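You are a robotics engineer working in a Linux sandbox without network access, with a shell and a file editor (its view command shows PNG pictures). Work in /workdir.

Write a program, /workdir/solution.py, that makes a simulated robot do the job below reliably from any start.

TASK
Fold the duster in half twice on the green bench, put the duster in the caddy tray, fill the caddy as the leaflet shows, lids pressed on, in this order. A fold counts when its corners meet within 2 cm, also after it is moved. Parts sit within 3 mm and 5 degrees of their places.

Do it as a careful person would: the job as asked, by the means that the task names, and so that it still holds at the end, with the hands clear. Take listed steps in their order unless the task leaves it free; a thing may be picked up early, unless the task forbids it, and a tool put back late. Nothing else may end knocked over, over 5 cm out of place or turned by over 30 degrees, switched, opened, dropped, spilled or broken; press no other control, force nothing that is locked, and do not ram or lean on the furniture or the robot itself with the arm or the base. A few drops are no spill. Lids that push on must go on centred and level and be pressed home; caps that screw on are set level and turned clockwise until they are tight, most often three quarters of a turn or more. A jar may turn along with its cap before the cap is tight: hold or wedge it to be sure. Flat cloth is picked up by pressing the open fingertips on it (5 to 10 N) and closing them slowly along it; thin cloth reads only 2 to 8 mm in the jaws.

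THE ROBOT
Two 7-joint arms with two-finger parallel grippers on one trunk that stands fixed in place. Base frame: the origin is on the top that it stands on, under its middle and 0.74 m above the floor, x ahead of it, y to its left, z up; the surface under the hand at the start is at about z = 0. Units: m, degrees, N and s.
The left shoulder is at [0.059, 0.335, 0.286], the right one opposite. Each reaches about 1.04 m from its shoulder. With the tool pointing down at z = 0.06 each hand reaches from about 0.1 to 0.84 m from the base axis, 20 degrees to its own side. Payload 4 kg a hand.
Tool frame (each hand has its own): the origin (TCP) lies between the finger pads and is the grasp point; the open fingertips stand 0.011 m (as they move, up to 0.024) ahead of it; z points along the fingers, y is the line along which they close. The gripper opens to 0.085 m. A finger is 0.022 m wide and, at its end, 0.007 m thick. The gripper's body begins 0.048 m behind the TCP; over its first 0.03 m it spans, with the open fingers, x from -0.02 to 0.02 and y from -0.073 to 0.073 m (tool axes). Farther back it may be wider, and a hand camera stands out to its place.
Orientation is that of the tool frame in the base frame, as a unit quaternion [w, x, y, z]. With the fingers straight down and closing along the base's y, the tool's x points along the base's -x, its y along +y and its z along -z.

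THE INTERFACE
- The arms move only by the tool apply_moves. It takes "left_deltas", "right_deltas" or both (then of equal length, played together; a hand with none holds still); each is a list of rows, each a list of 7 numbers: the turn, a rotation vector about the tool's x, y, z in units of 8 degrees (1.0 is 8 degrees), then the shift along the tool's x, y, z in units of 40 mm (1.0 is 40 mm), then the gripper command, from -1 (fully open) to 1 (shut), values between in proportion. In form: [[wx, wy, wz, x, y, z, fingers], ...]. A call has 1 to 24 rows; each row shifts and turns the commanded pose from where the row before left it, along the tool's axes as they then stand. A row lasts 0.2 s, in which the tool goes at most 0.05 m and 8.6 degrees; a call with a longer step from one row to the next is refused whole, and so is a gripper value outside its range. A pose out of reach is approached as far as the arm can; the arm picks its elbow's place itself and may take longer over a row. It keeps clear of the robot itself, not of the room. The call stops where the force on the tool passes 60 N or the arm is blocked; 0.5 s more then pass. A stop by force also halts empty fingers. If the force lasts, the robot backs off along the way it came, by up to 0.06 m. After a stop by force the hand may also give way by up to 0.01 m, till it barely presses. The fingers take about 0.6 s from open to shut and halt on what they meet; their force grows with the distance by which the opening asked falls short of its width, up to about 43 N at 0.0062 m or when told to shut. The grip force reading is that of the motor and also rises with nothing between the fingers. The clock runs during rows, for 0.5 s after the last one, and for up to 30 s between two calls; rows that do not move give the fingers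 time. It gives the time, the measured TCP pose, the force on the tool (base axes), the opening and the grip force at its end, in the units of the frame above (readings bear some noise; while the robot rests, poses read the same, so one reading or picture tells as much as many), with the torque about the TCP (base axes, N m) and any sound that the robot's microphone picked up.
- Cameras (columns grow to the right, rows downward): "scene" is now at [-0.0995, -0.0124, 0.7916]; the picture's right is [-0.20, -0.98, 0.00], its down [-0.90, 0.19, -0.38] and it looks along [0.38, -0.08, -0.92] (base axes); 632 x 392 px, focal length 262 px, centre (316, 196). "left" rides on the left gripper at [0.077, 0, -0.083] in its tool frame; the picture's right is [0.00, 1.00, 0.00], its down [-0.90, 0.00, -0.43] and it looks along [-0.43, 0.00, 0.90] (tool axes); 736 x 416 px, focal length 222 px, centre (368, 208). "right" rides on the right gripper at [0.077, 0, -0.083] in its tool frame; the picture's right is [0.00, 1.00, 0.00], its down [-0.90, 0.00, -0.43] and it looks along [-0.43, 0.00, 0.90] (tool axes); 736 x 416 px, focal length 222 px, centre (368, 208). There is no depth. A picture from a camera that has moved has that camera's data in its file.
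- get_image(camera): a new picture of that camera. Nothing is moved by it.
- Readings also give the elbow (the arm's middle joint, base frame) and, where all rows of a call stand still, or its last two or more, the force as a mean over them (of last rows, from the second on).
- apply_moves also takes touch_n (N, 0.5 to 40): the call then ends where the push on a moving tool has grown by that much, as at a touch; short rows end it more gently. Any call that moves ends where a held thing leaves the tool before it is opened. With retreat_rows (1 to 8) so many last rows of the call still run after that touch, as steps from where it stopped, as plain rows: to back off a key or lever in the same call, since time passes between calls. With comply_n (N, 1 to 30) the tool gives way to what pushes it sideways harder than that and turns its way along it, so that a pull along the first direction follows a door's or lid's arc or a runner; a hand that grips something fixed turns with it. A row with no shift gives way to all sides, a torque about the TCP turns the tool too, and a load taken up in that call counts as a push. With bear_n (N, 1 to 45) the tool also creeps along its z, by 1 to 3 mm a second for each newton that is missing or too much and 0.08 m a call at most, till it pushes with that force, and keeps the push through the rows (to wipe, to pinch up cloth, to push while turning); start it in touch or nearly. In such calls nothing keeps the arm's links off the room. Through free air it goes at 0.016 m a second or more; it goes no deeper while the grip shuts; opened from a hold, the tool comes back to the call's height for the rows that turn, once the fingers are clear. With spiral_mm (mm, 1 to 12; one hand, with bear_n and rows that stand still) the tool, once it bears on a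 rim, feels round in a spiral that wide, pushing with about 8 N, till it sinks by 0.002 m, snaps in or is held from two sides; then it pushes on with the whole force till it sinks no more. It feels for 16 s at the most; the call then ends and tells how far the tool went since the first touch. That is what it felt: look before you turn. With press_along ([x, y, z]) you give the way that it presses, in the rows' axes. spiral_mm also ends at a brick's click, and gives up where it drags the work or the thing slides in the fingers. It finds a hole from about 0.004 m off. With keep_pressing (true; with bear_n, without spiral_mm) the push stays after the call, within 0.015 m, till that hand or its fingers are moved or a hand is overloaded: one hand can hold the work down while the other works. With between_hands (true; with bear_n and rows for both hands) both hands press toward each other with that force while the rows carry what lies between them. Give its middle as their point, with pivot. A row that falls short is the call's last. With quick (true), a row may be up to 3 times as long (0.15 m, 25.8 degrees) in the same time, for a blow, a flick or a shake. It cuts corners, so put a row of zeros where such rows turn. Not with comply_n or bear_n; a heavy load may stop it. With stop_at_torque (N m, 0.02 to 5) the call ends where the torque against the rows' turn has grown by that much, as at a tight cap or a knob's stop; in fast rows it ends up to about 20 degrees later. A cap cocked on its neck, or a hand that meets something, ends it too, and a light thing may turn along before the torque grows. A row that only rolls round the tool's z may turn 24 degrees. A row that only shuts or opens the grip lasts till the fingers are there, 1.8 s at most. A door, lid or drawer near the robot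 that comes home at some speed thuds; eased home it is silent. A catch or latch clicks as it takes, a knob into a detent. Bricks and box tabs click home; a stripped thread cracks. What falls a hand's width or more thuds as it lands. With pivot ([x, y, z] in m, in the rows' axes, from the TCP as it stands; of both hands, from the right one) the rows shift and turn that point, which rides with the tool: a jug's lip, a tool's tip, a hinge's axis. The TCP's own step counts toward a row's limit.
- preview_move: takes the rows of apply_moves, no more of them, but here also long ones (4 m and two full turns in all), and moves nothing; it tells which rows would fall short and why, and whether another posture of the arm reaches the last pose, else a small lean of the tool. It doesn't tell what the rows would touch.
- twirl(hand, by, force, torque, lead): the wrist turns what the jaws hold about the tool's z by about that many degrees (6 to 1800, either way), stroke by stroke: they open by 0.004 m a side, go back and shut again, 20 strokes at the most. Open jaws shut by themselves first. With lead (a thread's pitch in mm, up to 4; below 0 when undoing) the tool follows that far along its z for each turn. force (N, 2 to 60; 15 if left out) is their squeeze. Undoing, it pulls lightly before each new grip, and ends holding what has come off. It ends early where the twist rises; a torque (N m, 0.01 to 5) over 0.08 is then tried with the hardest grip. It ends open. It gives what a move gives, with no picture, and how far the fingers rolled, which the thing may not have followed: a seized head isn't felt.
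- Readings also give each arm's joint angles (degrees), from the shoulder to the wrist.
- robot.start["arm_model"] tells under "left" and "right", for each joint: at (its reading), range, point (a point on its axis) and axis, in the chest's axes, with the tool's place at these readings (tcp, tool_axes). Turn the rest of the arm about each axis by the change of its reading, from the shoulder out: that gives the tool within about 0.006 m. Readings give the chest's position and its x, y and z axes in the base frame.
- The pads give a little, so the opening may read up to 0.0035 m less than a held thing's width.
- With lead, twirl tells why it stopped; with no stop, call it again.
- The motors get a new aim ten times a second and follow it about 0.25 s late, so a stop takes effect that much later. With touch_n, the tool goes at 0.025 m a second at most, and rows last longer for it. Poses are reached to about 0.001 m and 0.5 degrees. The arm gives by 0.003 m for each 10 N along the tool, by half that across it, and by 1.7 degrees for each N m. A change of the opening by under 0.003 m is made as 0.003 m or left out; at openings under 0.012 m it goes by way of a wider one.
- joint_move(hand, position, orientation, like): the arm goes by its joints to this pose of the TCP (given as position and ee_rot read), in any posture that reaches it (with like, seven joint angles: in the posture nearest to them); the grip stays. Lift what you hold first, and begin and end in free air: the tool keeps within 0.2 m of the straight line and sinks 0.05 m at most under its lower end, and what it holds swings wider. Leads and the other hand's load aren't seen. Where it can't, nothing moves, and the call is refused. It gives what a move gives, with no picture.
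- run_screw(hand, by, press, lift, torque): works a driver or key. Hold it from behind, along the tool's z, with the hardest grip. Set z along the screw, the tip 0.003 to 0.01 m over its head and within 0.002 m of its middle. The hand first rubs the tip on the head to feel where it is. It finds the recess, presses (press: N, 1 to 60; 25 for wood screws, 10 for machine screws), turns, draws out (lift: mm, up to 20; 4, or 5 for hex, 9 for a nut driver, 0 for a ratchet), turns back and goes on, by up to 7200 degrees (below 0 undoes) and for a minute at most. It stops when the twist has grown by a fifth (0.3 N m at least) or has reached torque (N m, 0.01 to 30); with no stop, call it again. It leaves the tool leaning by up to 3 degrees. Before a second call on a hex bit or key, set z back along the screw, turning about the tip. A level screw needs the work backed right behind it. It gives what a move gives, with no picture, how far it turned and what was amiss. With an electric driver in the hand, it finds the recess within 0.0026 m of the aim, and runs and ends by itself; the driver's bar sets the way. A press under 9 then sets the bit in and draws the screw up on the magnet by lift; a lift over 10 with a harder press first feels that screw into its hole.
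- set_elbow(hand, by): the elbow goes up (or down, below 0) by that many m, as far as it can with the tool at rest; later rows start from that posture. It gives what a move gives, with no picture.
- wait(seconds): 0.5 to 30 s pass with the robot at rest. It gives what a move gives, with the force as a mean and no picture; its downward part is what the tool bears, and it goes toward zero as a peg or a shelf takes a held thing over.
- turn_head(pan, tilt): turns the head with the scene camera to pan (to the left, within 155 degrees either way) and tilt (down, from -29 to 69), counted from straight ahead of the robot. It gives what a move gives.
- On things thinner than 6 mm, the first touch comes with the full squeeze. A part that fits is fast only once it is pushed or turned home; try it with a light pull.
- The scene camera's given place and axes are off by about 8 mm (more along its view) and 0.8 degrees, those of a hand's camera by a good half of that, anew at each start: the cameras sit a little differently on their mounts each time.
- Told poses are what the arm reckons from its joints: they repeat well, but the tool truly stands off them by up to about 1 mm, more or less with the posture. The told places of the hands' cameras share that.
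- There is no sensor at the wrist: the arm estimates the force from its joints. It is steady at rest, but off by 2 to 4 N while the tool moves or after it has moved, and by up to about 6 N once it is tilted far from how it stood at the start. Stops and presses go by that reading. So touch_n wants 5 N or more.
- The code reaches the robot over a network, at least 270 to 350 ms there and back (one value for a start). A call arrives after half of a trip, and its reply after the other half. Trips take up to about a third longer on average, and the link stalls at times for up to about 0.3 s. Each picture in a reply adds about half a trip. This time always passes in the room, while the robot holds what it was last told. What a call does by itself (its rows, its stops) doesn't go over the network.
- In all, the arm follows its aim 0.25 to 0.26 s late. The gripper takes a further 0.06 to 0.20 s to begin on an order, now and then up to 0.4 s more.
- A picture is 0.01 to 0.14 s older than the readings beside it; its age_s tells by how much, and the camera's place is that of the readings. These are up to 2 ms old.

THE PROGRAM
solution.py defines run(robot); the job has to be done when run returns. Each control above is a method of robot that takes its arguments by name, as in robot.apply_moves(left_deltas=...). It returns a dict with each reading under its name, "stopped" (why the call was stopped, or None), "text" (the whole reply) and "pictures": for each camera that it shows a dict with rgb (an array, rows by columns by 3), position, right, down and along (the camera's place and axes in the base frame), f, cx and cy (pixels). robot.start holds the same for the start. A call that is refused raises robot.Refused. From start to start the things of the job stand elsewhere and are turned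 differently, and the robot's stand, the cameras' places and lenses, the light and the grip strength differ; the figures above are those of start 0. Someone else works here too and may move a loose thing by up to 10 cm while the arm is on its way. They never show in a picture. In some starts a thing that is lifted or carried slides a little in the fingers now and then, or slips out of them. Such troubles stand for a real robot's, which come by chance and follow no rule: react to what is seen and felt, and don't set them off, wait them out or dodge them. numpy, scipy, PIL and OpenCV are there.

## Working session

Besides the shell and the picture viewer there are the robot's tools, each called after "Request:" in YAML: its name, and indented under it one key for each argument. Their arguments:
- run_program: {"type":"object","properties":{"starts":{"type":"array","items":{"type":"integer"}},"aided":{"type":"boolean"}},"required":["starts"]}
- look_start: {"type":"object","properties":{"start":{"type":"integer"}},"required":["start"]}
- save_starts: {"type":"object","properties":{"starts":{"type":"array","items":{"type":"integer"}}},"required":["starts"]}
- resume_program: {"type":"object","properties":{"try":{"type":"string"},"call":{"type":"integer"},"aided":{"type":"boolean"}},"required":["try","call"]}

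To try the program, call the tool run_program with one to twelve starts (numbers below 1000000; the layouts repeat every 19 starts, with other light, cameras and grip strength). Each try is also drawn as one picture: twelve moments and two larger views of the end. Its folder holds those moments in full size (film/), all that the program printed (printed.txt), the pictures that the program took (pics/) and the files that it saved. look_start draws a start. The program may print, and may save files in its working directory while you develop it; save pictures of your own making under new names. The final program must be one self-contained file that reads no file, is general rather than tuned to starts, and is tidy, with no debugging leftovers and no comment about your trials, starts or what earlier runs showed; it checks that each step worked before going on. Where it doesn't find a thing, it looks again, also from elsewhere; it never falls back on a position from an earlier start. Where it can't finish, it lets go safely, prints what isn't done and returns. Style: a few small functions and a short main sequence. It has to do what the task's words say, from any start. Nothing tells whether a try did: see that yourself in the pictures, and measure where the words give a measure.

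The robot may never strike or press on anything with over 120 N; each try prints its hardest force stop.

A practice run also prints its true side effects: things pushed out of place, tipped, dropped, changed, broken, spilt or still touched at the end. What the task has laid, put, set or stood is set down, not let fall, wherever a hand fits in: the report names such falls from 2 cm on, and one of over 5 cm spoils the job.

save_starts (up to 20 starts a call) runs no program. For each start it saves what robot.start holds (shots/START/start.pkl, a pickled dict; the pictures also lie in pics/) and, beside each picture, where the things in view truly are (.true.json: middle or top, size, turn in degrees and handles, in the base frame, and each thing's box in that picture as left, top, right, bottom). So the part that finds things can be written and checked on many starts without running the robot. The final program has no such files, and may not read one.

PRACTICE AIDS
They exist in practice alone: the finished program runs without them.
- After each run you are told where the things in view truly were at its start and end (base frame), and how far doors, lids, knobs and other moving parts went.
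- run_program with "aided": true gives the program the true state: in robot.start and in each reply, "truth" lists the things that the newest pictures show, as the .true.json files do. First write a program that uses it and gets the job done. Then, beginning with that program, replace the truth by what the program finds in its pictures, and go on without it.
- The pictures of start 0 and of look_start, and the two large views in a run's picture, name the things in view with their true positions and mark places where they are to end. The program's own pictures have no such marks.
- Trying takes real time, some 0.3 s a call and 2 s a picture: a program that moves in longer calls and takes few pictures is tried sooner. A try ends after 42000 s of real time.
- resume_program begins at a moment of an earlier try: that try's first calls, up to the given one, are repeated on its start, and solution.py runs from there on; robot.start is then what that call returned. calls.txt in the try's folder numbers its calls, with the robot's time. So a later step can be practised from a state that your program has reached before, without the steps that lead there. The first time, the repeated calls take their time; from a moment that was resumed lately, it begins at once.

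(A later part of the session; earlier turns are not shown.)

View /workdir/v/a.png

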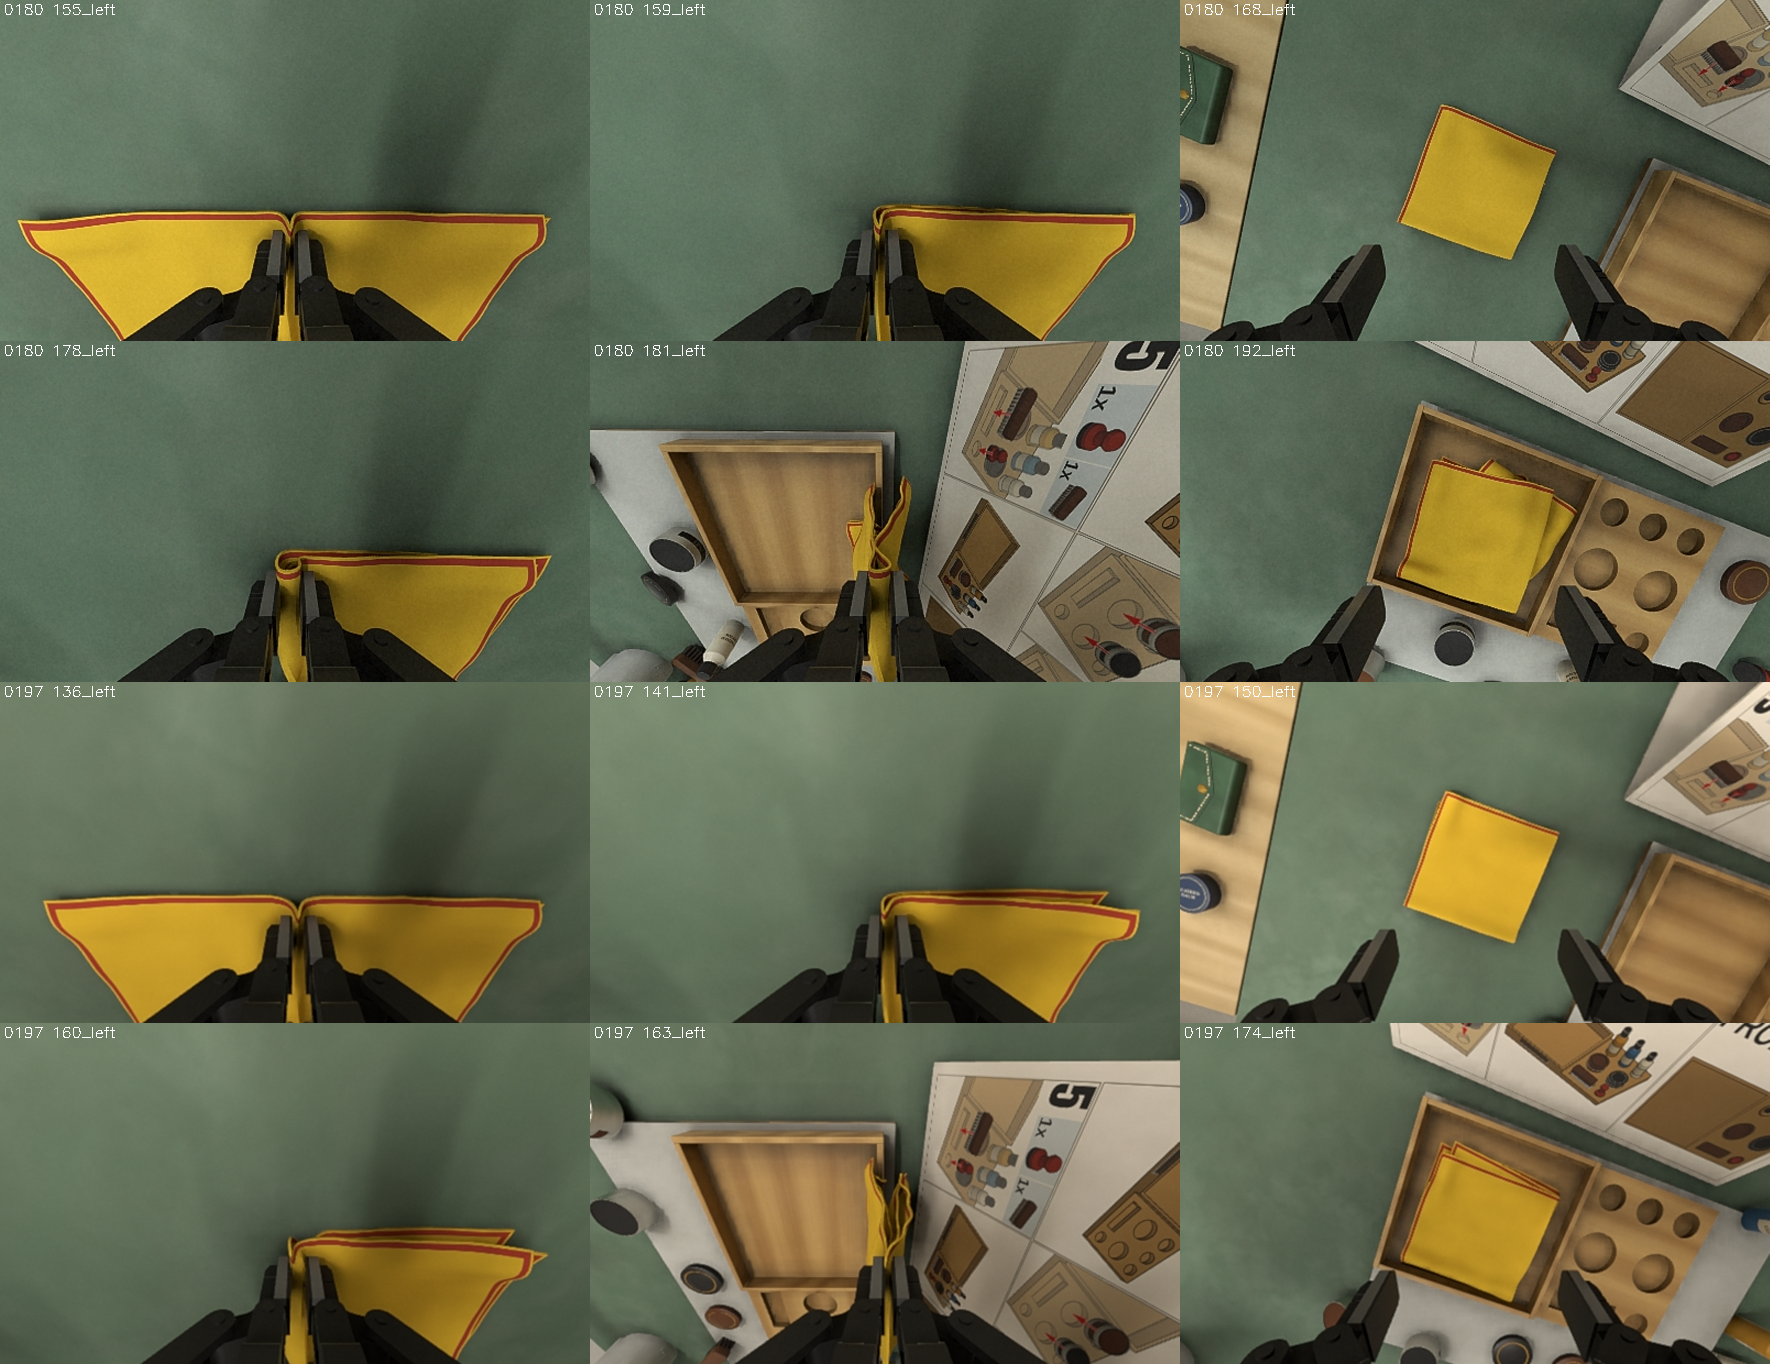

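```bash
cd /workdir && cp src/85_cloth.py dev/old_85_flip.py && cat dev/ed.py && python3 - <<'E'
import sys; sys.path.insert(0,'dev')
s=open('src/80_cloth_see.py').read()
s=s.replace('''    sides: np.ndarray

''','''    sides: np.ndarray
    hemmed: bool = False

''')
a=s.index('    def free_corners'); b=s.index('    def hem_depth')
s=s[:a]+'''    @cached_property
    def corners(self):
        """The outline's right-angled corners. A hemmed one is a true corner of the cloth that lies flat on the bench."""
        steps = unit(self.outline - np.roll(self.outline, 12, axis=0))
        bend = np.cross(steps, np.roll(steps, -12, axis=0))[:, 2]
        corners = []
        for i in np.flatnonzero((bend > 0.75) & (bend == ndimage.maximum_filter1d(bend, 25, mode="wrap"))):
            corner = self.corner(i, 5, 19)
            along, depth = np.meshgrid(np.arange(0.005, 0.02, 0.002), np.arange(0.001, 0.006, 0.001))
            hem = [self.at(self.flat_hem, corner.point + along[..., None] * a + depth[..., None] * b).max(axis=0).mean()
                   for a, b in (corner.sides, corner.sides[::-1])]
            if abs(angle_between(*corner.sides) - 95) < 18 and norm(corner.point - self.outline[i]) < 0.006:
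                corners.append(replace(corner, hemmed=min(hem) > max(0.22, 0.65 * max(hem))))
        return corners

    @cached_property
    def quad(self):
        """Where four straight sides fitted to the outline meet: near right, near left, far left and far right."""
        centre, _, angle = cv2.minAreaRect(np.float32(self.outline[:, :2] / CELL))
        local = ((self.outline - level(centre) * CELL) @ turn(Z, (angle + 45) % 90 - 45))[:, :2]
        local /= local.max(axis=0)
        lines = []
        for k, sign in ((1, -1), (0, -1), (1, 1), (0, 1)):
            side = self.outline[(sign * local[:, k] > np.abs(local[:, 1 - k])) & (np.abs(local[:, 1 - k]) < 0.85)]
            dx, dy, x, y = cv2.fitLine(np.float32(side[:, :2] / CELL), cv2.DIST_HUBER, 0, 0.01, 0.01).ravel()
            lines.append(np.cross((x, y, 1), (dx, dy, 0)))
        meetings = np.cross(lines, np.roll(lines, -1, axis=0))
        return meetings / meetings[:, 2:] * [CELL, CELL, 0]

    @property
    def size(self):
        """The lengths of the near, left, far and right side."""
        return norm(np.roll(self.quad, -1, axis=0) - self.quad)

    @property
    def blunt(self):
        """How much each corner falls short of the straight sides."""
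        return norm(self.outline[:, None, :2] - self.quad[:, :2]).min(axis=0)

    @property
    def waviness(self):
        """How far the outline strays from the straight sides, away from the corners."""
        ends = np.roll(self.quad, -1, axis=0)
        off = np.abs(np.cross(unit(ends - self.quad), self.outline[:, None] - ends)[..., 2]).min(axis=1)
        return off[norm(self.outline[:, None] - self.quad).min(axis=1) > 0.03].max(initial=0)

'''+s[b:]
s=s.replace('SIDE = 0.288','SIDE = 0.29')
open('src/80_cloth_see.py','w').write(s)
E
cat > src/85_cloth.py <<'E'


# ---------------------------------------------------------------- handling the duster

P = dict(pull=0.65, near=0.28, stow='ridge', stow_inset=0.035, stow_open=0.045, drag=0.06, bias=0.0, side=0.016)


def beside(rig, x, y):
    """A place on the bench: x ahead of the robot, y to the left of the caddy's middle."""
    return np.array([x, rig.room.board[1, 3] + y, 0])


def stand_back(rig, y=0.05):
    rig.travel("right", pose(apply(rig.room.board, (-0.04, y, 0.2)), downward(90)))


def overview(rig, middle):
    """Look at the whole duster from two places above it."""
    stand_back(rig, min(0.05, middle[1] - rig.room.board[1, 3] - 0.33))
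    rig.jaws({"left": FULL_OPEN})
    for _ in range(3):
        spots = [level(middle, 0.25) + (-0.025, y, 0) for y in (-0.06, 0.06)]
        pictures = []
        for spot in sorted(spots, key=lambda spot: norm(spot - rig.tool("left")[:3, 3])):
            rig.travel("left", pose(np.maximum(spot, (0.3, -1, 0)), downward(200, -15)))
            pictures.append(look(rig, "left"))
        view = TopView(pictures, middle)
        if view.whole:
            return view
        middle = view.middle
    raise Trouble("the duster is partly hidden")


def holding(rig, tips, yaws, leans=(0, 0), square=False):
    """Poses that put the shut fingertips of the left hand, or of both, on these points."""
    poses, shortfall = rig.stance(*(dict(zip(HANDS, column)) for column in (tips, yaws, leans)), square)
    if shortfall > 0.015:
        raise Trouble("the hands have no room there")
    return poses


def abreast(rig, middle, height, line, square=False):
    """Poses for both hands, facing each other, at the ends of a line that runs from the right one to the left one."""
    tips = level(middle, height) + np.outer([0.5, -0.5], line)
    return holding(rig, tips, bearing(line) + np.array([180, 0]), (6, 6), square)


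def tips_of(rig, hands=HANDS):
    return np.array([apply(rig.tool(h), Z * fingertip(0)) for h in hands])


def carry(rig, stances, speed=0.1):
    """Move through these poses, and make sure that the cloth is still held."""
    rig.glide({h: [s[h] for s in stances] for h in stances[0]}, speed)
    if min(rig.width(h) for h in stances[0]) < 0.0008:
        raise Trouble("the duster is not in the fingers")


def come_down(rig, view, grips, onward, opening):
    """Bring the fingertips down on the cloth, unless it has moved since it was seen."""
    low = {h: shifted(f, Z * (0.004 + 0.011 * abs(f[2, 0]))) for h, f in grips.items()}
    rig.jaws(dict.fromkeys(grips, opening))
    rig.line_up({h: [shifted(low[h], 0.05 * Z), low[h], *(s[h] for s in onward)] for h in grips})
    close = TopView([look(rig, "left")], apply(grips["left"], Z * fingertip(0)), 0.04)
    log('  agree', round(np.mean((view.at(view.mask, close.points(np.argwhere(close.seen))) > 0.5) == close.mask[close.seen]), 2))
    if np.mean((view.at(view.mask, close.points(np.argwhere(close.seen))) > 0.5) == close.mask[close.seen]) < 0.75:
        raise Trouble("the duster has moved")
    rig.glide({h: [low[h]] for h in grips}, 0.08)


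def pinch(rig, view, grips, onward, opening):
    """Press the open fingertips on the cloth and close them slowly along it."""
    come_down(rig, view, grips, onward, opening)
    start = rig.command("left")
    fingers = np.r_[np.full(3, start), np.linspace(start, 1, round(opening / 0.0045)), 1]
    rig.opening.update(dict.fromkeys(grips, 0))
    rig.play(dict.fromkeys(grips, np.c_[np.zeros((len(fingers), 6)), fingers]), bear_n=8)
    log('  pinched', rig.robot.n, [(rig.width(h), round(angle_between(rig.tool(h)[:3, 2], -Z))) for h in grips])
    cnote(rig, 'pinched', grips)
    if min(rig.width(h) for h in grips) < 0.0008:
        raise Trouble("the fingers closed on nothing")


def release(rig, hands, sweep=0 * X):
    """Open the fingers, stroke the pinched edge out flat, and lift them off."""
    rig.jaws(dict.fromkeys(hands, 0.025), 4)
    rig.glide({h: [shifted(rig.tool(h), by) for by in (sweep, 1.2 * sweep + 0.02 * Z, sweep + 0.07 * Z)] for h in hands}, 0.06)


def slide(rig, view, spot, goal):
    """Press the shut fingertips on the cloth and draw it along the bench."""
    yaw = (bearing(spot - view.middle) - 35) % 180 + 125
    start, end = (holding(rig, [level(p, 0.001)], [yaw]) for p in (spot, goal))
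    come_down(rig, view, start, [end], 0)
    rig.play({"left": [[0] * 6 + [1]] * 6}, bear_n=8)
    rig.glide({"left": [end["left"]]}, 0.09, bear_n=8)
    cnote(rig, 'slid', ['left'])
    rig.glide({"left": [shifted(rig.tool("left"), 0.07 * Z)]}, 0.08)
    return level(goal) + 0.13 * unit(level(view.middle - goal))


def draw_out(rig, view):
    """Draw the heap out by the corner that has the longest way to go."""
    goals = [beside(rig, x, y) for x in (0.28, P['pull']) for y in (0.35, 0.56)]
    corners = view.corners or [view.corner_towards(unit(level(goal - view.middle))) for goal in goals]
    corner, goal = max(itertools.product(corners, goals), key=lambda pair: 0.15 * pair[0].hemmed + 0.1 * (pair[1] is goals[2])
                       + (pair[1] - pair[0].point) @ unit(pair[0].point - view.middle))
    return slide(rig, view, corner.point + 0.014 * unit(corner.sides.sum(axis=0)), goal)


def untuck(rig, view):
    """Draw the open duster away from its bluntest corner, which rolls that out."""
    lead = np.roll(view.quad, 2, axis=0)[view.blunt.argmax()]
    away = unit(lead - level(view.middle))
    spot = lead - 0.1 * away
    slide(rig, view, spot, spot + 0.07 * away)
    return view.middle + 0.07 * away


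def neighbours(corners):
    """Pairs of corners, for the left and the right hand, that seem to end one edge; the handiest first."""
    pairs = []
    for left, right in itertools.permutations(corners, 2):
        line = left.point - right.point
        (a, a_in), (b, b_in) = left.sides_by(-line), right.sides_by(line)
        if (0.1 < norm(line) < 0.31 and -30 < bearing(line) < 150 and max(angle_between([a, -b], -line)) < 36 and a_in @ b_in > 0
                and (left.hemmed or right.hemmed)):
            pairs.append((abs(bearing(line) - 90) / 100 - a_in[0] - 2 * (left.hemmed and right.hemmed), left, right))
    return [pair[1:] for pair in sorted(pairs, key=lambda pair: pair[0])]


def spread(rig, view, left, right):
    """Hang the duster up by two corners and lay it out flat."""
    line = left.point - right.point
    sides = np.array([left.sides_by(-line), right.sides_by(line)])
    tips = np.array([level(left.point), level(right.point)]) + P['side'] * sides[:, 0] + 0.012 * sides[:, 1]
    yaws = bearing(line) + np.array([180, 0]) + [(bearing(side) - bearing(line) + 90) % 180 - 90 for side in sides[:, 0]]
    taut = (SIDE - 2 * P['side'] - 0.006) * heading(95)

    def held(x, z, span=taut):
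        return abreast(rig, beside(rig, x, 0.455 + 0.087 * (x - 0.45)), z, span)

    up = [holding(rig, tips + 0.04 * Z, yaws), held(0.47, 0.17, (taut + tips[0] - tips[1]) / 2), held(0.56, 0.33), held(0.62, 0.31)]
    down = [held(x, z) for x, z in ((0.615, 0.28), (0.58, 0.262), (0.54, 0.235), (0.43, 0.125), (P['near'] + 0.04, 0.03), (P['near'], 0.008))]
    pinch(rig, view, holding(rig, tips, yaws, square=True), up + down, 0.042)
    carry(rig, up, 0.12)
    carry(rig, down)
    release(rig, HANDS, 0.035 * heading(185))
    return beside(rig, P['near'] + 0.13, 0.455)


def trail(rig, end, way, line, length, drag, floor=0.0):
    """Poses that lay hanging cloth down by its upper edge, dragging it so that all its layers stay taut."""
    path = ((0, length + 0.02), (0.01, length), (0.04, length - 0.015), (0.07, length - 0.04), (length + drag - 0.04, 0.03), (length + drag, 0.007))
    return [abreast(rig, end + (gone - length - drag) * way, floor + height, line) for gone, height in path]


def halve(rig, view, layers):
    """Fold the duster in half: pick it up by both ends of its middle line, and lay it down on its side."""
    quad = np.roll(view.quad, 1 if layers == 2 and view.size[0] > view.size[1] else 0, axis=0)
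    left, right = (quad[1] + quad[2]) / 2, (quad[0] + quad[3]) / 2
    middle, line = (left + right) / 2 + P['bias'] * X * (layers - 1), left - right - 0.04 * unit(left - right)
    end, way = (beside(rig, 0.44, 0.33), -Y) if layers == 1 else (beside(rig, 0.36, 0.37), -X)
    down = trail(rig, end, way, norm(line) * (X if layers == 1 else Y), 0.128, P['drag'])
    start = end - 0.19 * way
    up = [abreast(rig, middle, 0.03, line), abreast(rig, middle, 0.15, line),
          abreast(rig, (middle + start) / 2, 0.16, norm(line) * unit(unit(line) + (X if layers == 1 else Y))), down[0]]
    pinch(rig, view, abreast(rig, middle, 0, line, square=True), up + down, 0.045)
    look(rig, 'right')
    carry(rig, up)
    cnote(rig, 'hung', HANDS)
    carry(rig, down[1:], 0.08)
    if layers == 2 and P['stow'] == 'keep':
        cnote(rig, 'kept', HANDS)
        rig.jaws(dict.fromkeys(HANDS, 0.014), 3)
        rig.robot.wait(seconds=1)
        rig.jaws(dict.fromkeys(HANDS, 0), 3)
        log('  regrip', [rig.width(h) for h in HANDS])
        down = trail(rig, apply(rig.room.caddy, (-0.062, 0.079, 0)), -X, norm(line) * Y, 0.128, 0.035, 0.02)
        carry(rig, [abreast(rig, end + x * X, z, norm(line) * Y) for x, z in ((0, 0.03), (0.04, 0.2))] + [abreast(rig, apply(rig.room.caddy, (0.07, 0.079, 0)), 0.2, norm(line) * Y), down[0]])
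        cnote(rig, 'hung', HANDS)
        carry(rig, down[1:], 0.08)
        end = apply(rig.room.caddy, (-0.06, 0.079, 0))
    release(rig, HANDS)
    return end - 0.06 * way


def stow(rig, view):
    """Carry the folded duster by one edge and lay it in the tray."""
    quad, ridge = view.quad, P['stow'] == 'ridge'
    left, right = quad[[1, 0]] if ridge else quad[[2, 3]]
    inward = unit(level(view.middle) - (left + right) / 2)
    middle, line = (left + right) / 2 + P['stow_inset'] * inward, left - right - 0.038 * unit(left - right)
    length, way = 0.128 - P['stow_inset'], -X if ridge else X
    end = apply(rig.room.caddy, (0, 0.079, 0)) + (0.075 - P['stow_inset']) * way
    down = trail(rig, level(end), way, norm(line) * Y, length, 0.04 if ridge else 0.02, 0.021)
    up = [abreast(rig, middle, 0.03, line), abreast(rig, middle + 0.04 * inward, 0.17, line),
          abreast(rig, end - 0.1 * way, 0.18, norm(line) * Y), down[0]]
    pinch(rig, view, abreast(rig, middle, 0, line, square=True), up + down, P['stow_open'])
    look(rig, 'right')
    carry(rig, up)
    cnote(rig, 'hung', HANDS)
    carry(rig, down[1:], 0.08)
    cnote(rig, 'laid', HANDS)
    release(rig, HANDS, P.get('sweep', 0) * way)
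    return apply(rig.room.caddy, (0, 0.079, 0))


def put_down(rig):
    """Lower whatever the fingers still hold, and let go of it."""
    hands = [h for h in HANDS if rig.opening[h] == 0]
    with suppress(Trouble):
        if hands and tips_of(rig, hands)[:, 2].min() > 0.02:
            rig.glide({h: [shifted(rig.tool(h), (0.02 - tips_of(rig, [h])[0, 2]) * Z)] for h in hands}, 0.06)
    for hand in HANDS:
        let_go(rig, hand)


def layers_of(view):
    """1, 2 or 4 if the duster lies flat, folded once or folded twice; else None."""
    if view.waviness < 0.012 and view.hem_depth() < 0.025:
        for layers, sizes in ((1, (2, 2, 2, 2)), (2, (1, 1, 2, 2)), (4, (1, 1, 1, 1))):
            if np.abs(np.sort(view.size) - np.multiply(sizes, SIDE / 2)).max() < 0.02:
                return layers
    return None


def do_duster(rig, middle):
    """Spread the duster, fold it twice and put it in the tray, each time going by how it is seen to lie."""
    untucked = 0
    for _ in range(9):
        try:
            view = overview(rig, middle)
            middle, layers = view.middle, layers_of(view)
            vnote(rig, view, layers)
            if middle[1] < rig.room.board[1, 3] + 0.18:
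                return
            elif layers == 4:
                middle = stow(rig, view)
            elif layers == 1 and view.blunt.max() > 0.009 and untucked < 2:
                middle, untucked = untuck(rig, view), untucked + 1
            elif layers:
                middle = halve(rig, view, layers)
            elif rig.folded:
                return
            elif pairs := neighbours(view.corners):
                middle = spread(rig, view, *pairs[0])
            else:
                middle = draw_out(rig, view)
            rig.folded = layers in (2, 4)
        except Trouble as trouble:
            log('TROUBLE', trouble)
            put_down(rig)
    raise Trouble("the duster is not folded and in the tray")
E
python3 - <<'E'
s=open('/workdir/dev/cloth_notes.py').read()
a=s.index('def cnote'); b=s.index('def truth_of')
s=s[:a]+'''def cnote(rig,tag,hands,cam='left'):
    if not rig.robot.truth: return
    rig.robot.get_image(camera=cam); C,t=tc(rig)
    if C is None: return
    log('   ',tag,rig.robot.n,mm(C-tips_of(rig,list(hands))[0]*[1,1,0]))
def vnote(rig,view,layers):
    C,t=tc(rig); s=''
    if C is not None:
        D=norm(C[:,None]-C); s=f"open {t['lies_open']} "
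        if layers==2: s+='GAP '+mm([np.sort(D[i])[1] for i in (1,3)])+' z'+mm(C[:,2])
        elif layers==4 or D.max()<.08: s+='GAP '+mm(D.max())+' '+mm(C-C[2]*[1,1,0])
        elif t['lies_open']>.8: s+='off '+mm([norm((C-q)[:,:2]).min() for q in view.quad])+' z'+mm(C[:,2])
        else: s+=' '.join(f"{np.argmin(norm(C-c.point))}{'h' if c.hemmed else '-'}{norm(C-c.point).min()*1000:.0f}" for c in view.corners)
    log('VIEW',rig.robot.n,'t',round(rig.robot.t),'L',layers,mm(view.middle[:2]-[0,rig.room.board[1,3]]),*([mm(view.size),'bl',mm(view.blunt),'w',mm(view.waviness),'hem',mm(view.hem_depth())] if view.waviness<.03 else []),s)
'''+s[b:]
open('/workdir/dev/cloth_notes.py','w').write(s)
s=open('/workdir/dev/t_top.py').read()
s=s.replace("for c in V.free_corners():","for c in V.corners:").replace("(255,0,0),1)","(255,0,0) if c.hemmed else (255,255,0),2)").replace("{(V.box[1]*1000).round()} f{V.area/V.box[1].prod():.2f}","{(V.size*1000).round()} w{V.waviness*1000:.0f}")
open('/workdir/dev/t_top.py','w').write(s)
s=open('/workdir/dev/t_dry.py').read()
a=s.index("    wrap('pull'"); b=s.index("    print('start',s,c)")
s=s[:a]+'''    wrap('draw_out',lambda *a:S.update(poly=rect(.53,.43,.24,.18,8)))
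    wrap('spread',lambda *a:S.update(poly=rect(ns['P']['near']+.13,.455,.288,.288)))
    wrap('halve',lambda r,v,l:S.update(poly=rect(.44,.39,.288,.144,0) if l==1 else rect(.42,.37,.144,.144,0) if ns['P']['stow']!='keep' else rect(c[0],.079,.144,.144,0)))
    wrap('stow',lambda *a:S.update(poly=rect(c[0],.079,.144,.144,0)))
    nb=ns['neighbours']; ns['neighbours']=lambda cs:nb(cs) if np.ptp(S['poly'][:,0])>.2 else []
    ns['P'].update(eval(os.environ.get('P','{}')))
'''+s[b:]
open('/workdir/dev/t_dry.py','w').write(s.replace('import sys,time','import os,sys,time'))
E
python3 dev/t_dry.py 0 1 2 4 2>&1 | grep -v agree | cut -c1-170
```

```text
def sub(p,*pairs):
    p=p if '/' in p else [f for f in __import__('glob').glob('/workdir/src/*.py') if p in f][0]
    s=open(p).read()
    for a,b in zip(pairs[::2],pairs[1::2]):
        assert s.count(a)==1,(p,a,s.count(a)); s=s.replace(a,b)
    open(p,'w').write(s)
start 0 [ 0.415 -0.107  0.   ]
  t 32.57030516755235
[    0] VIEW 13 t 40 L None [365,527] [160,90,160,90] bl [2,1,1,1] w 0 hem 7 
   draw_out 14 s, cpu 0.1
[    1] VIEW 22 t 59 L None [530,430] [180,240,180,241] bl [2,2,1,2] w 1 hem 7 
[    1]   pinched 30 [(0.002, 0), (0.002, 1)]
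   !! call 36 left clear 0.007 slack -1.4 reached True [-24.  16.  23. 139. -18.  34. -33.] [0.235 0.459 0.102]
   spread 37 s, cpu 0.7
[    1] VIEW 40 t 106 L 1 [410,455] [289,288,288,289] bl [2,2,2,1] w 1 hem 6 
[    2]    left ok 37
[    2]    right dies at row 12 of 26 [0.3371, 0.2968, 0.1831] alive 1 reached True clear -0.0042 room -0.0042 5 slack 22.3967 jump 0.1823 [80.0, 56.0, 42.0, 47.0, 145.0,
[    2] TROUBLE the arms cannot work together there
[    2] VIEW 47 t 116 L 1 [410,455] [288,288,288,289] bl [2,1,2,1] w 1 hem 6 
[    3]    left ok 37
[    3]    right dies at row 12 of 26 [0.3371, 0.2968, 0.1831] alive 1 reached True clear -0.0043 room -0.0043 5 slack 22.4022 jump 0.1822 [80.0, 56.0, 42.0, 47.0, 145.0,
[    3] TROUBLE the arms cannot work together there
[    3] VIEW 54 t 125 L 1 [410,455] [288,288,288,288] bl [1,1,2,1] w 1 hem 6 
[    3]    left ok 37
[    3]    right dies at row 12 of 26 [0.3372, 0.2968, 0.1831] alive 1 reached True clear -0.0042 room -0.0042 5 slack 22.388 jump 0.1823 [80.0, 56.0, 42.0, 47.0, 145.0, 
[    3] TROUBLE the arms cannot work together there
[    4] VIEW 61 t 134 L 1 [410,455] [288,288,288,288] bl [1,1,2,1] w 1 hem 6 
[    4]    left ok 37
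[    4]    right dies at row 12 of 26 [0.3372, 0.2968, 0.1831] alive 1 reached True clear -0.0042 room -0.0042 5 slack 22.3902 jump 0.1823 [80.0, 56.0, 42.0, 47.0, 145.0,
[    4] TROUBLE the arms cannot work together there
[    4] VIEW 68 t 144 L 1 [410,455] [288,288,288,288] bl [1,1,2,1] w 1 hem 6 
[    5]    left ok 37
[    5]    right dies at row 12 of 26 [0.3372, 0.2968, 0.1831] alive 1 reached True clear -0.0042 room -0.0042 5 slack 22.3903 jump 0.1823 [80.0, 56.0, 42.0, 47.0, 145.0,
[    5] TROUBLE the arms cannot work together there
[    5] VIEW 75 t 153 L 1 [410,455] [288,288,288,288] bl [1,1,2,2] w 1 hem 6 
[    6]    left ok 37
[    6]    right dies at row 12 of 26 [0.3372, 0.2968, 0.1831] alive 1 reached True clear -0.0042 room -0.0042 5 slack 22.3911 jump 0.1823 [80.0, 56.0, 42.0, 47.0, 145.0,
[    6] TROUBLE the arms cannot work together there
[    6] VIEW 82 t 162 L 1 [410,455] [288,288,288,288] bl [1,1,2,2] w 1 hem 6 
[    6]    left ok 37
[    6]    right dies at row 12 of 26 [0.3372, 0.2968, 0.1831] alive 1 reached True clear -0.0042 room -0.0042 5 slack 22.3933 jump 0.1823 [80.0, 56.0, 42.0, 47.0, 145.0,
[    6] TROUBLE the arms cannot work together there
END the duster is not folded and in the tray
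  t 168.48778659784523
start 1 [ 0.365 -0.157  0.   ]
  t 33.11033863628089
[    0] VIEW 14 t 41 L None [391,518] [160,90,162,90] bl [1,1,2,1] w 1 hem 7 
   draw_out 14 s, cpu 0.1
[    1] VIEW 23 t 60 L None [530,430] [180,241,180,240] bl [2,1,2,1] w 1 hem 7 
[    1]   pinched 30 [(0.002, 0), (0.002, 0)]
   !! call 36 left clear 0.006 slack -0.9 reached True [-67.  22. -44. 138.  15.  36. -85.] [0.237 0.41  0.102]
   spread 38 s, cpu 0.6
[    1] VIEW 40 t 107 L 1 [410,455] [289,288,288,288] bl [2,2,1,1] w 1 hem 6 
[    2]    left ok 37
[    2]    right dies at row 11 of 26 [0.3497, 0.2288, 0.1831] alive 10 reached True clear -0.0101 room -0.0101 5 slack 18.9434 jump 0.2041 [82.0, 49.0, 42.0, 63.0, 148.0
[    2] TROUBLE the arms cannot work together there
[    2] VIEW 47 t 116 L 1 [410,455] [288,288,288,288] bl [2,1,2,1] w 1 hem 6 
[    2]    left ok 37
[    2]    right dies at row 11 of 26 [0.3497, 0.2289, 0.1831] alive 10 reached True clear -0.0101 room -0.0101 5 slack 18.9505 jump 0.2041 [82.0, 49.0, 42.0, 63.0, 148.0
[    2] TROUBLE the arms cannot work together there
[    3] VIEW 54 t 125 L 1 [410,455] [289,289,288,288] bl [2,1,2,1] w 1 hem 7 
[    3]    left ok 37
[    3]    right dies at row 11 of 26 [0.3497, 0.2289, 0.1831] alive 10 reached True clear -0.0101 room -0.0101 5 slack 18.9488 jump 0.2041 [82.0, 49.0, 42.0, 63.0, 148.0
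[    3] TROUBLE the arms cannot work together there
[    3] VIEW 61 t 135 L 1 [410,455] [289,288,288,288] bl [2,1,2,1] w 1 hem 6 
[    4]    left ok 36
[    4]    right dies at row 11 of 26 [0.3497, 0.2288, 0.1831] alive 10 reached True clear -0.0101 room -0.0101 5 slack 18.9504 jump 0.2041 [82.0, 49.0, 42.0, 63.0, 148.0
[    4] TROUBLE the arms cannot work together there
[    4] VIEW 68 t 144 L 1 [410,455] [289,289,288,288] bl [2,2,1,1] w 1 hem 7 
[    4]    left ok 37
[    4]    right dies at row 11 of 26 [0.3497, 0.2287, 0.1831] alive 10 reached True clear -0.0101 room -0.0101 5 slack 18.9415 jump 0.2041 [82.0, 49.0, 42.0, 63.0, 148.0
[    4] TROUBLE the arms cannot work together there
[    4] VIEW 75 t 153 L 1 [410,455] [289,288,288,288] bl [2,1,2,1] w 1 hem 6 
[    5]    left ok 37
[    5]    right dies at row 11 of 26 [0.3497, 0.2287, 0.1831] alive 10 reached True clear -0.0101 room -0.0101 5 slack 18.9424 jump 0.2041 [82.0, 49.0, 42.0, 63.0, 148.0
[    5] TROUBLE the arms cannot work together there
[    5] VIEW 82 t 162 L 1 [410,455] [288,288,288,288] bl [2,1,2,1] w 1 hem 6 
[    6]    left ok 36
[    6]    right dies at row 11 of 26 [0.3496, 0.2288, 0.1831] alive 10 reached True clear -0.0102 room -0.0102 5 slack 18.9498 jump 0.2041 [82.0, 49.0, 42.0, 63.0, 148.0
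[    6] TROUBLE the arms cannot work together there
END the duster is not folded and in the tray
  t 168.4968975041743
start 2 [ 0.415 -0.207  0.   ]
  t 32.72221129695101
[    0] VIEW 13 t 40 L None [385,509] [160,91,161,91] bl [2,1,1,2] w 1 hem 7 
   draw_out 14 s, cpu 0.1
[    0] VIEW 22 t 59 L None [530,430] [180,240,180,241] bl [2,1,1,2] w 1 hem 7 
[    1]   pinched 29 [(0.002, 0), (0.002, 0)]
   !! call 35 left clear 0.005 slack -2.7 reached True [  3.  17.  25. 141. -18.  38. -58.] [0.238 0.359 0.102]
   spread 35 s, cpu 0.7
[    1] VIEW 39 t 104 L 1 [410,455] [289,288,288,288] bl [2,1,2,1] w 1 hem 6 
[    2]    left ok 36
[    2]    right dies at row 11 of 26 [0.3504, 0.1782, 0.183] alive 11 reached True clear -0.0007 room -0.0007 6 slack -1.8057 jump 0.2018 [79.0, 41.0, 35.0, 75.0, -25.0,
[    2] TROUBLE the arms cannot work together there
[    2] VIEW 46 t 113 L 1 [410,455] [288,289,289,288] bl [2,2,2,1] w 1 hem 6 
[    2]    left ok 36
[    2]    right dies at row 11 of 26 [0.3504, 0.1781, 0.183] alive 11 reached True clear -0.0008 room -0.0008 6 slack -1.8113 jump 0.2018 [79.0, 41.0, 35.0, 75.0, -25.0,
[    2] TROUBLE the arms cannot work together there
[    3] VIEW 53 t 123 L 1 [410,455] [288,289,288,288] bl [1,2,2,1] w 1 hem 6 
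[    3]    left ok 36
[    3]    right dies at row 11 of 26 [0.3504, 0.1782, 0.183] alive 11 reached True clear -0.0007 room -0.0007 6 slack -1.7999 jump 0.2018 [79.0, 42.0, 35.0, 75.0, -25.0,
[    3] TROUBLE the arms cannot work together there
[    3] VIEW 60 t 132 L 1 [410,455] [288,289,288,288] bl [1,2,2,1] w 1 hem 7 
[    4]    left ok 36
[    4]    right dies at row 11 of 26 [0.3504, 0.1782, 0.183] alive 11 reached True clear -0.0007 room -0.0007 6 slack -1.8106 jump 0.2017 [79.0, 42.0, 35.0, 75.0, -25.0,
[    4] TROUBLE the arms cannot work together there
[    4] VIEW 67 t 141 L 1 [410,455] [289,289,288,288] bl [2,2,1,1] w 1 hem 7 
[    4]    left ok 36
[    4]    right dies at row 11 of 26 [0.3505, 0.1781, 0.183] alive 11 reached True clear -0.0007 room -0.0007 6 slack -1.773 jump 0.2018 [79.0, 41.0, 35.0, 75.0, -25.0, 
[    4] TROUBLE the arms cannot work together there
[    4] VIEW 74 t 150 L 1 [410,455] [289,288,288,288] bl [2,1,2,1] w 1 hem 6 
[    5]    left ok 36
[    5]    right dies at row 11 of 26 [0.3504, 0.1781, 0.183] alive 11 reached True clear -0.0007 room -0.0007 6 slack -1.7941 jump 0.2018 [79.0, 41.0, 35.0, 75.0, -25.0,
[    5] TROUBLE the arms cannot work together there
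[    5] VIEW 81 t 159 L 1 [410,455] [288,288,288,289] bl [2,1,1,1] w 1 hem 6 
[    5]    left ok 36
[    6]    right dies at row 11 of 26 [0.3505, 0.1782, 0.183] alive 11 reached True clear -0.0007 room -0.0007 6 slack -1.7943 jump 0.2018 [79.0, 42.0, 35.0, 75.0, -25.0,
[    6] TROUBLE the arms cannot work together there
END the duster is not folded and in the tray
  t 165.63496578561129
start 4 [ 0.415 -0.157  0.   ]
  t 25.562019009876263
[    0] VIEW 12 t 33 L None [388,501] [161,91,160,91] bl [1,2,1,1] w 0 hem 7 
   draw_out 14 s, cpu 0.1
[    0] VIEW 21 t 52 L None [530,430] [181,240,180,241] bl [2,2,1,2] w 1 hem 7 
[    1]   pinched 28 [(0.002, 0), (0.002, 0)]
   !! call 34 left clear 0.006 slack -2.1 reached True [-10.  16.  26. 140. -18.  37. -43.] [0.237 0.41  0.102]
   spread 36 s, cpu 0.6
[    1] VIEW 38 t 97 L 1 [410,455] [289,288,288,288] bl [2,2,2,1] w 1 hem 6 
[    2]    left ok 36
[    2]    right dies at row 11 of 26 [0.3497, 0.2288, 0.1831] alive 10 reached True clear -0.0102 room -0.0102 5 slack 18.9485 jump 0.2041 [82.0, 49.0, 42.0, 63.0, 148.0
[    2] TROUBLE the arms cannot work together there
[    2] VIEW 45 t 107 L 1 [410,455] [289,288,288,288] bl [2,1,2,1] w 1 hem 6 
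[    2]    left ok 36
[    2]    right dies at row 11 of 26 [0.3497, 0.2288, 0.1831] alive 10 reached True clear -0.0102 room -0.0102 5 slack 18.9513 jump 0.2041 [82.0, 49.0, 42.0, 63.0, 148.0
[    2] TROUBLE the arms cannot work together there
[    2] VIEW 52 t 116 L 1 [410,455] [288,289,288,288] bl [2,1,1,1] w 1 hem 6 
[    3]    left ok 37
[    3]    right dies at row 11 of 26 [0.3498, 0.2288, 0.1831] alive 10 reached True clear -0.0102 room -0.0102 5 slack 18.9483 jump 0.2041 [82.0, 49.0, 42.0, 63.0, 148.0
[    3] TROUBLE the arms cannot work together there
[    3] VIEW 59 t 125 L 1 [410,455] [288,288,288,288] bl [1,1,2,1] w 1 hem 6 
[    4]    left ok 36
[    4]    right dies at row 11 of 26 [0.3498, 0.2289, 0.1831] alive 10 reached True clear -0.0102 room -0.0102 5 slack 18.9541 jump 0.204 [82.0, 49.0, 42.0, 63.0, 148.0,
[    4] TROUBLE the arms cannot work together there
[    4] VIEW 66 t 134 L 1 [410,455] [288,288,288,289] bl [2,1,1,2] w 1 hem 6 
[    4]    left ok 36
[    4]    right dies at row 11 of 26 [0.3498, 0.2289, 0.1831] alive 10 reached True clear -0.0102 room -0.0102 5 slack 18.9516 jump 0.204 [82.0, 49.0, 42.0, 63.0, 148.0,
[    4] TROUBLE the arms cannot work together there
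[    5] VIEW 73 t 144 L 1 [410,455] [288,288,288,288] bl [2,1,2,1] w 1 hem 6 
[    5]    left ok 37
[    5]    right dies at row 11 of 26 [0.3497, 0.2288, 0.1831] alive 10 reached True clear -0.0102 room -0.0102 5 slack 18.9471 jump 0.2041 [82.0, 49.0, 42.0, 63.0, 148.0
[    5] TROUBLE the arms cannot work together there
[    5] VIEW 80 t 153 L 1 [410,455] [288,289,288,288] bl [1,2,2,1] w 1 hem 6 
[    6]    left ok 37
[    6]    right dies at row 11 of 26 [0.3497, 0.2288, 0.1831] alive 10 reached True clear -0.0102 room -0.0102 5 slack 18.9472 jump 0.2041 [82.0, 49.0, 42.0, 63.0, 148.0
[    6] TROUBLE the arms cannot work together there
END the duster is not folded and in the tray
  t 158.90419537514228
```

```bash
cd /workdir && python3 - <<'E'
import sys; sys.path.insert(0,'dev')
from ed import sub
sub('85_',"near=0.28","near=0.30","beside(rig, 0.44, 0.33)","beside(rig, 0.47, 0.32)",
"""abreast(rig, middle, 0.15, line),
          abreast(rig, (middle + start) / 2, 0.16,""","""abreast(rig, (middle + start) / 2, 0.15, line),
          abreast(rig, start, 0.16,""")
sub('dev/t_dry.py',"rect(.44,.39,","rect(.47,.38,","    print('start',s,c)","    def stop(rig): raise SystemError\n    ns['put_down']=stop; print('start',s,c)","except Trouble as e: print('END',e)","except (Trouble,SystemError) as e: print('END',e)")
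E
for P in "{}" "dict(stow='edge',stow_inset=.018)" "dict(stow='keep')"; do P=$P python3 dev/t_dry.py 0 1 2 4 2>&1 | grep -vE "agree|VIEW|cpu|pinched|left ok|  t " | cut -c1-170; done
```

```text
start 0 [ 0.415 -0.107  0.   ]
   !! call 36 left clear 0.008 slack -1.0 reached True [-23.  16.  21. 139. -20.  32. -34.] [0.254 0.46  0.102]
[    2]    right dies at row 22 of 26 [0.3451, 0.2847, 0.0801] alive 1 reached True clear -0.0095 room -0.0095 5 slack 31.7675 jump 0.0982 [82.0, 62.0, 45.0, 59.0, 135.0,
[    2] TROUBLE the arms cannot work together there
END 
start 1 [ 0.365 -0.157  0.   ]
   !! call 36 left clear 0.007 slack -0.9 reached True [-66.  21. -44. 138.  16.  33. -87.] [0.256 0.411 0.102]
[    2]    right dies at row 21 of 26 [0.3452, 0.2581, 0.0964] alive 2 reached True clear -0.012 room -0.012 5 slack 29.0025 jump 0.1535 [82.0, 60.0, 47.0, 59.0, 138.0, -
[    2] TROUBLE the arms cannot work together there
END 
start 2 [ 0.415 -0.207  0.   ]
   !! call 35 left clear 0.006 slack -2.6 reached True [  3.  16.  24. 140. -19.  36. -57.] [0.257 0.361 0.102]
[    2]    right dies at row 18 of 26 [0.3458, 0.2758, 0.1462] alive 1 reached True clear -0.0064 room -0.0064 5 slack 31.7366 jump 0.104 [81.0, 58.0, 48.0, 55.0, 135.0, 
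[    2] TROUBLE the arms cannot work together there
END 
start 4 [ 0.415 -0.157  0.   ]
   !! call 34 left clear 0.007 slack -2.1 reached True [-10.  16.  25. 140. -20.  35. -44.] [0.256 0.411 0.102]
[    2]    right dies at row 21 of 26 [0.3457, 0.2573, 0.0962] alive 2 reached True clear -0.0084 room -0.0084 5 slack 30.2134 jump 0.1414 [82.0, 60.0, 46.0, 60.0, 137.0,
[    2] TROUBLE the arms cannot work together there
END 
start 0 [ 0.415 -0.107  0.   ]
   !! call 36 left clear 0.008 slack -1.0 reached True [-23.  16.  21. 139. -20.  32. -34.] [0.254 0.46  0.102]
[    2]    right dies at row 22 of 26 [0.3451, 0.2847, 0.0801] alive 1 reached True clear -0.0095 room -0.0095 5 slack 31.7675 jump 0.0982 [82.0, 62.0, 45.0, 59.0, 135.0,
[    2] TROUBLE the arms cannot work together there
END 
start 1 [ 0.365 -0.157  0.   ]
   !! call 36 left clear 0.007 slack -0.9 reached True [-66.  21. -44. 138.  16.  33. -87.] [0.256 0.411 0.102]
[    2]    right dies at row 21 of 26 [0.3452, 0.2581, 0.0964] alive 2 reached True clear -0.012 room -0.012 5 slack 29.0025 jump 0.1535 [82.0, 60.0, 47.0, 59.0, 138.0, -
[    2] TROUBLE the arms cannot work together there
END 
start 2 [ 0.415 -0.207  0.   ]
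   !! call 35 left clear 0.006 slack -2.6 reached True [  3.  16.  24. 140. -19.  36. -57.] [0.257 0.361 0.102]
[    2]    right dies at row 18 of 26 [0.3458, 0.2758, 0.1462] alive 1 reached True clear -0.0064 room -0.0064 5 slack 31.7366 jump 0.104 [81.0, 58.0, 48.0, 55.0, 135.0, 
[    2] TROUBLE the arms cannot work together there
END 
start 4 [ 0.415 -0.157  0.   ]
   !! call 34 left clear 0.007 slack -2.1 reached True [-10.  16.  25. 140. -20.  35. -44.] [0.256 0.411 0.102]
[    2]    right dies at row 21 of 26 [0.3457, 0.2573, 0.0962] alive 2 reached True clear -0.0084 room -0.0084 5 slack 30.2134 jump 0.1414 [82.0, 60.0, 46.0, 60.0, 137.0,
[    2] TROUBLE the arms cannot work together there
END 
start 0 [ 0.415 -0.107  0.   ]
   !! call 36 left clear 0.008 slack -1.0 reached True [-23.  16.  21. 139. -20.  32. -34.] [0.254 0.46  0.102]
[    2]    right dies at row 22 of 26 [0.3451, 0.2847, 0.0801] alive 1 reached True clear -0.0095 room -0.0095 5 slack 31.7675 jump 0.0982 [82.0, 62.0, 45.0, 59.0, 135.0,
[    2] TROUBLE the arms cannot work together there
END 
start 1 [ 0.365 -0.157  0.   ]
   !! call 36 left clear 0.007 slack -0.9 reached True [-66.  21. -44. 138.  16.  33. -87.] [0.256 0.411 0.102]
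[    2]    right dies at row 21 of 26 [0.3452, 0.2581, 0.0964] alive 2 reached True clear -0.012 room -0.012 5 slack 29.0025 jump 0.1535 [82.0, 60.0, 47.0, 59.0, 138.0, -
[    2] TROUBLE the arms cannot work together there
END 
start 2 [ 0.415 -0.207  0.   ]
   !! call 35 left clear 0.006 slack -2.6 reached True [  3.  16.  24. 140. -19.  36. -57.] [0.257 0.361 0.102]
[    2]    right dies at row 18 of 26 [0.3458, 0.2758, 0.1462] alive 1 reached True clear -0.0064 room -0.0064 5 slack 31.7366 jump 0.104 [81.0, 58.0, 48.0, 55.0, 135.0, 
[    2] TROUBLE the arms cannot work together there
END 
start 4 [ 0.415 -0.157  0.   ]
   !! call 34 left clear 0.007 slack -2.1 reached True [-10.  16.  25. 140. -20.  35. -44.] [0.256 0.411 0.102]
[    2]    right dies at row 21 of 26 [0.3457, 0.2573, 0.0962] alive 2 reached True clear -0.0084 room -0.0084 5 slack 30.2134 jump 0.1414 [82.0, 60.0, 46.0, 60.0, 137.0,
[    2] TROUBLE the arms cannot work together there
END 
```

```bash
cd /workdir && python3 - <<'E'
import sys; sys.path.insert(0,'dev')
from ed import sub
sub('85_',"near=0.30","near=0.315",
'''    """Poses for both hands, facing each other, at the ends of a line that runs from the right one to the left one."""
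    tips = level(middle, height) + np.outer([0.5, -0.5], line)
    return holding(rig, tips, bearing(line) + np.array([180, 0]), (6, 6), square)''',
'''    """Poses for both hands at the ends of a line from the right one to the left one. Close together, both cameras stand outside."""
    tips = level(middle, height) + np.outer([0.5, -0.5], line)
    twist, leans = ((0, (6, 6)) if norm(line) < 0.125 else (180, (3, -3)))
    return holding(rig, tips, bearing(line) + np.array([180, twist]), leans, square)''',
"yaws = bearing(line) + np.array([180, 0]) + [(bearing(side) - bearing(line) + 90) % 180 - 90 for side in sides[:, 0]]",
"yaws = [bearing(line) + (bearing(side) - bearing(line) + 90) % 180 + 90 for side in sides[:, 0]]",
"held(0.56, 0.33), held(0.62, 0.31)]","held(0.57, 0.33), held(0.645, 0.31)]",
"((0.615, 0.28), (0.58, 0.262), (0.54, 0.235), (0.43, 0.125),","((0.64, 0.28), (0.605, 0.262), (0.565, 0.235), (0.455, 0.125),",
"downward(90)))","downward(-120)))")
E
for P in "{}" ; do P=$P python3 dev/t_dry.py 0 1 2 4 2>&1 | grep -vE "agree|VIEW|cpu|pinched|left ok" | cut -c1-170; done
```

```text
start 0 [ 0.415 -0.107  0.   ]
  t 26.83871229012341
   !! call 34 left clear 0.008 slack -0.1 reached True [-29.  15.   8. 138. -10.  29. -50.] [0.269 0.46  0.102]
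  t 233.72386809402053
start 1 [ 0.365 -0.157  0.   ]
  t 27.39581389660082
   !! call 36 left clear 0.008 slack -1.7 reached True [-38.  15. -16. 139.   3.  30. -75.] [0.27  0.41  0.102]
  t 240.64564098239006
start 2 [ 0.415 -0.207  0.   ]
  t 26.88723372633047
   !! call 35 left clear 0.007 slack -2.9 reached True [ 15.  16.  33. 141. -20.  34. -60.] [0.271 0.36  0.102]
  t 238.21940461962933
start 4 [ 0.415 -0.157  0.   ]
  t 32.6264826477303
   !! call 35 left clear 0.007 slack -2.2 reached True [ -8.  15.  21. 140. -15.  31. -54.] [0.27  0.41  0.102]
  t 239.20208155114625
```

```bash
cd /workdir && python3 - <<'E'
import sys; sys.path.insert(0,'dev')
from ed import sub
sub('30_',"0.28 - span","0.31 - span")
sub('85_',"sweep + 0.07 * Z)]","0.07 * Z)]")
E
for P in "{}" "dict(stow='edge',stow_inset=.018)" "dict(stow='keep')"; do P=$P python3 dev/t_dry.py 0 1 2 4 2>&1 | grep -vE "agree|VIEW|cpu|pinched|left ok|  t " | cut -c1-170; done
cat > dev/exp11.py <<'E'
R1=dict(stow='ridge'); R2=dict(stow='ridge',stow_inset=.024,stow_open=.055); E1=dict(stow='edge',stow_inset=.02,stow_open=.05,sweep=.025); K=dict(stow='keep')
VAR={0:R1,1:E1,2:R2,3:E1,4:R1,5:K,6:E1,8:R2,9:K,10:R1,11:E1,12:K,7:R2,13:E1,14:R1,15:R2,16:K,17:R1,18:E1}
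def run(robot):
    rig=Rig(Spy(robot)); P.update(VAR.get(which(rig),{})); log(which(rig),VAR.get(which(rig)))
    try: do_duster(rig,prepare(rig))
    except Trouble as e: log('END',e); print(e)
E
dev/build.sh dev/cloth_notes.py dev/exp11.py
```

```text
start 0 [ 0.415 -0.107  0.   ]
start 1 [ 0.365 -0.157  0.   ]
start 2 [ 0.415 -0.207  0.   ]
start 4 [ 0.415 -0.157  0.   ]
start 0 [ 0.415 -0.107  0.   ]
start 1 [ 0.365 -0.157  0.   ]
start 2 [ 0.415 -0.207  0.   ]
start 4 [ 0.415 -0.157  0.   ]
start 0 [ 0.415 -0.107  0.   ]
[    2]   regrip [0.002, 0.002]
start 1 [ 0.365 -0.157  0.   ]
[    3]   regrip [0.002, 0.002]
   !! call 72 left clear 0.013 slack -8.0 reached True [  31.   40.  -32.  113.   34.   31. -175.] [ 0.303 -0.023  0.051]
   !! call 73 left clear 0.008 slack -8.0 reached True [  31.   40.  -32.  113.   34.   31. -175.] [ 0.303 -0.023  0.051]
   !! call 74 left clear 0.008 slack -7.8 reached True [  25.   33.  -40.  110.   27.   42. -169.] [ 0.303 -0.023  0.121]
   !! call 77 left clear 0.053 slack -2.2 reached True [  25.   33.  -40.  110.   27.   42. -169.] [ 0.303 -0.023  0.121]
   !! call 78 left clear 0.053 slack -1.3 reached True [  24.   30.  -56.   94.   41.   75. -111.] [ 0.34  -0.018  0.25 ]
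start 2 [ 0.415 -0.207  0.   ]
[    2]   regrip [0.002, 0.002]
start 4 [ 0.415 -0.157  0.   ]
[    2]   regrip [0.002, 0.002]
```

```bash
cd /workdir && sed -i 's/9:K/9:R2/' dev/exp11.py && dev/build.sh dev/cloth_notes.py dev/exp11.py
```

```text
(no output)
```

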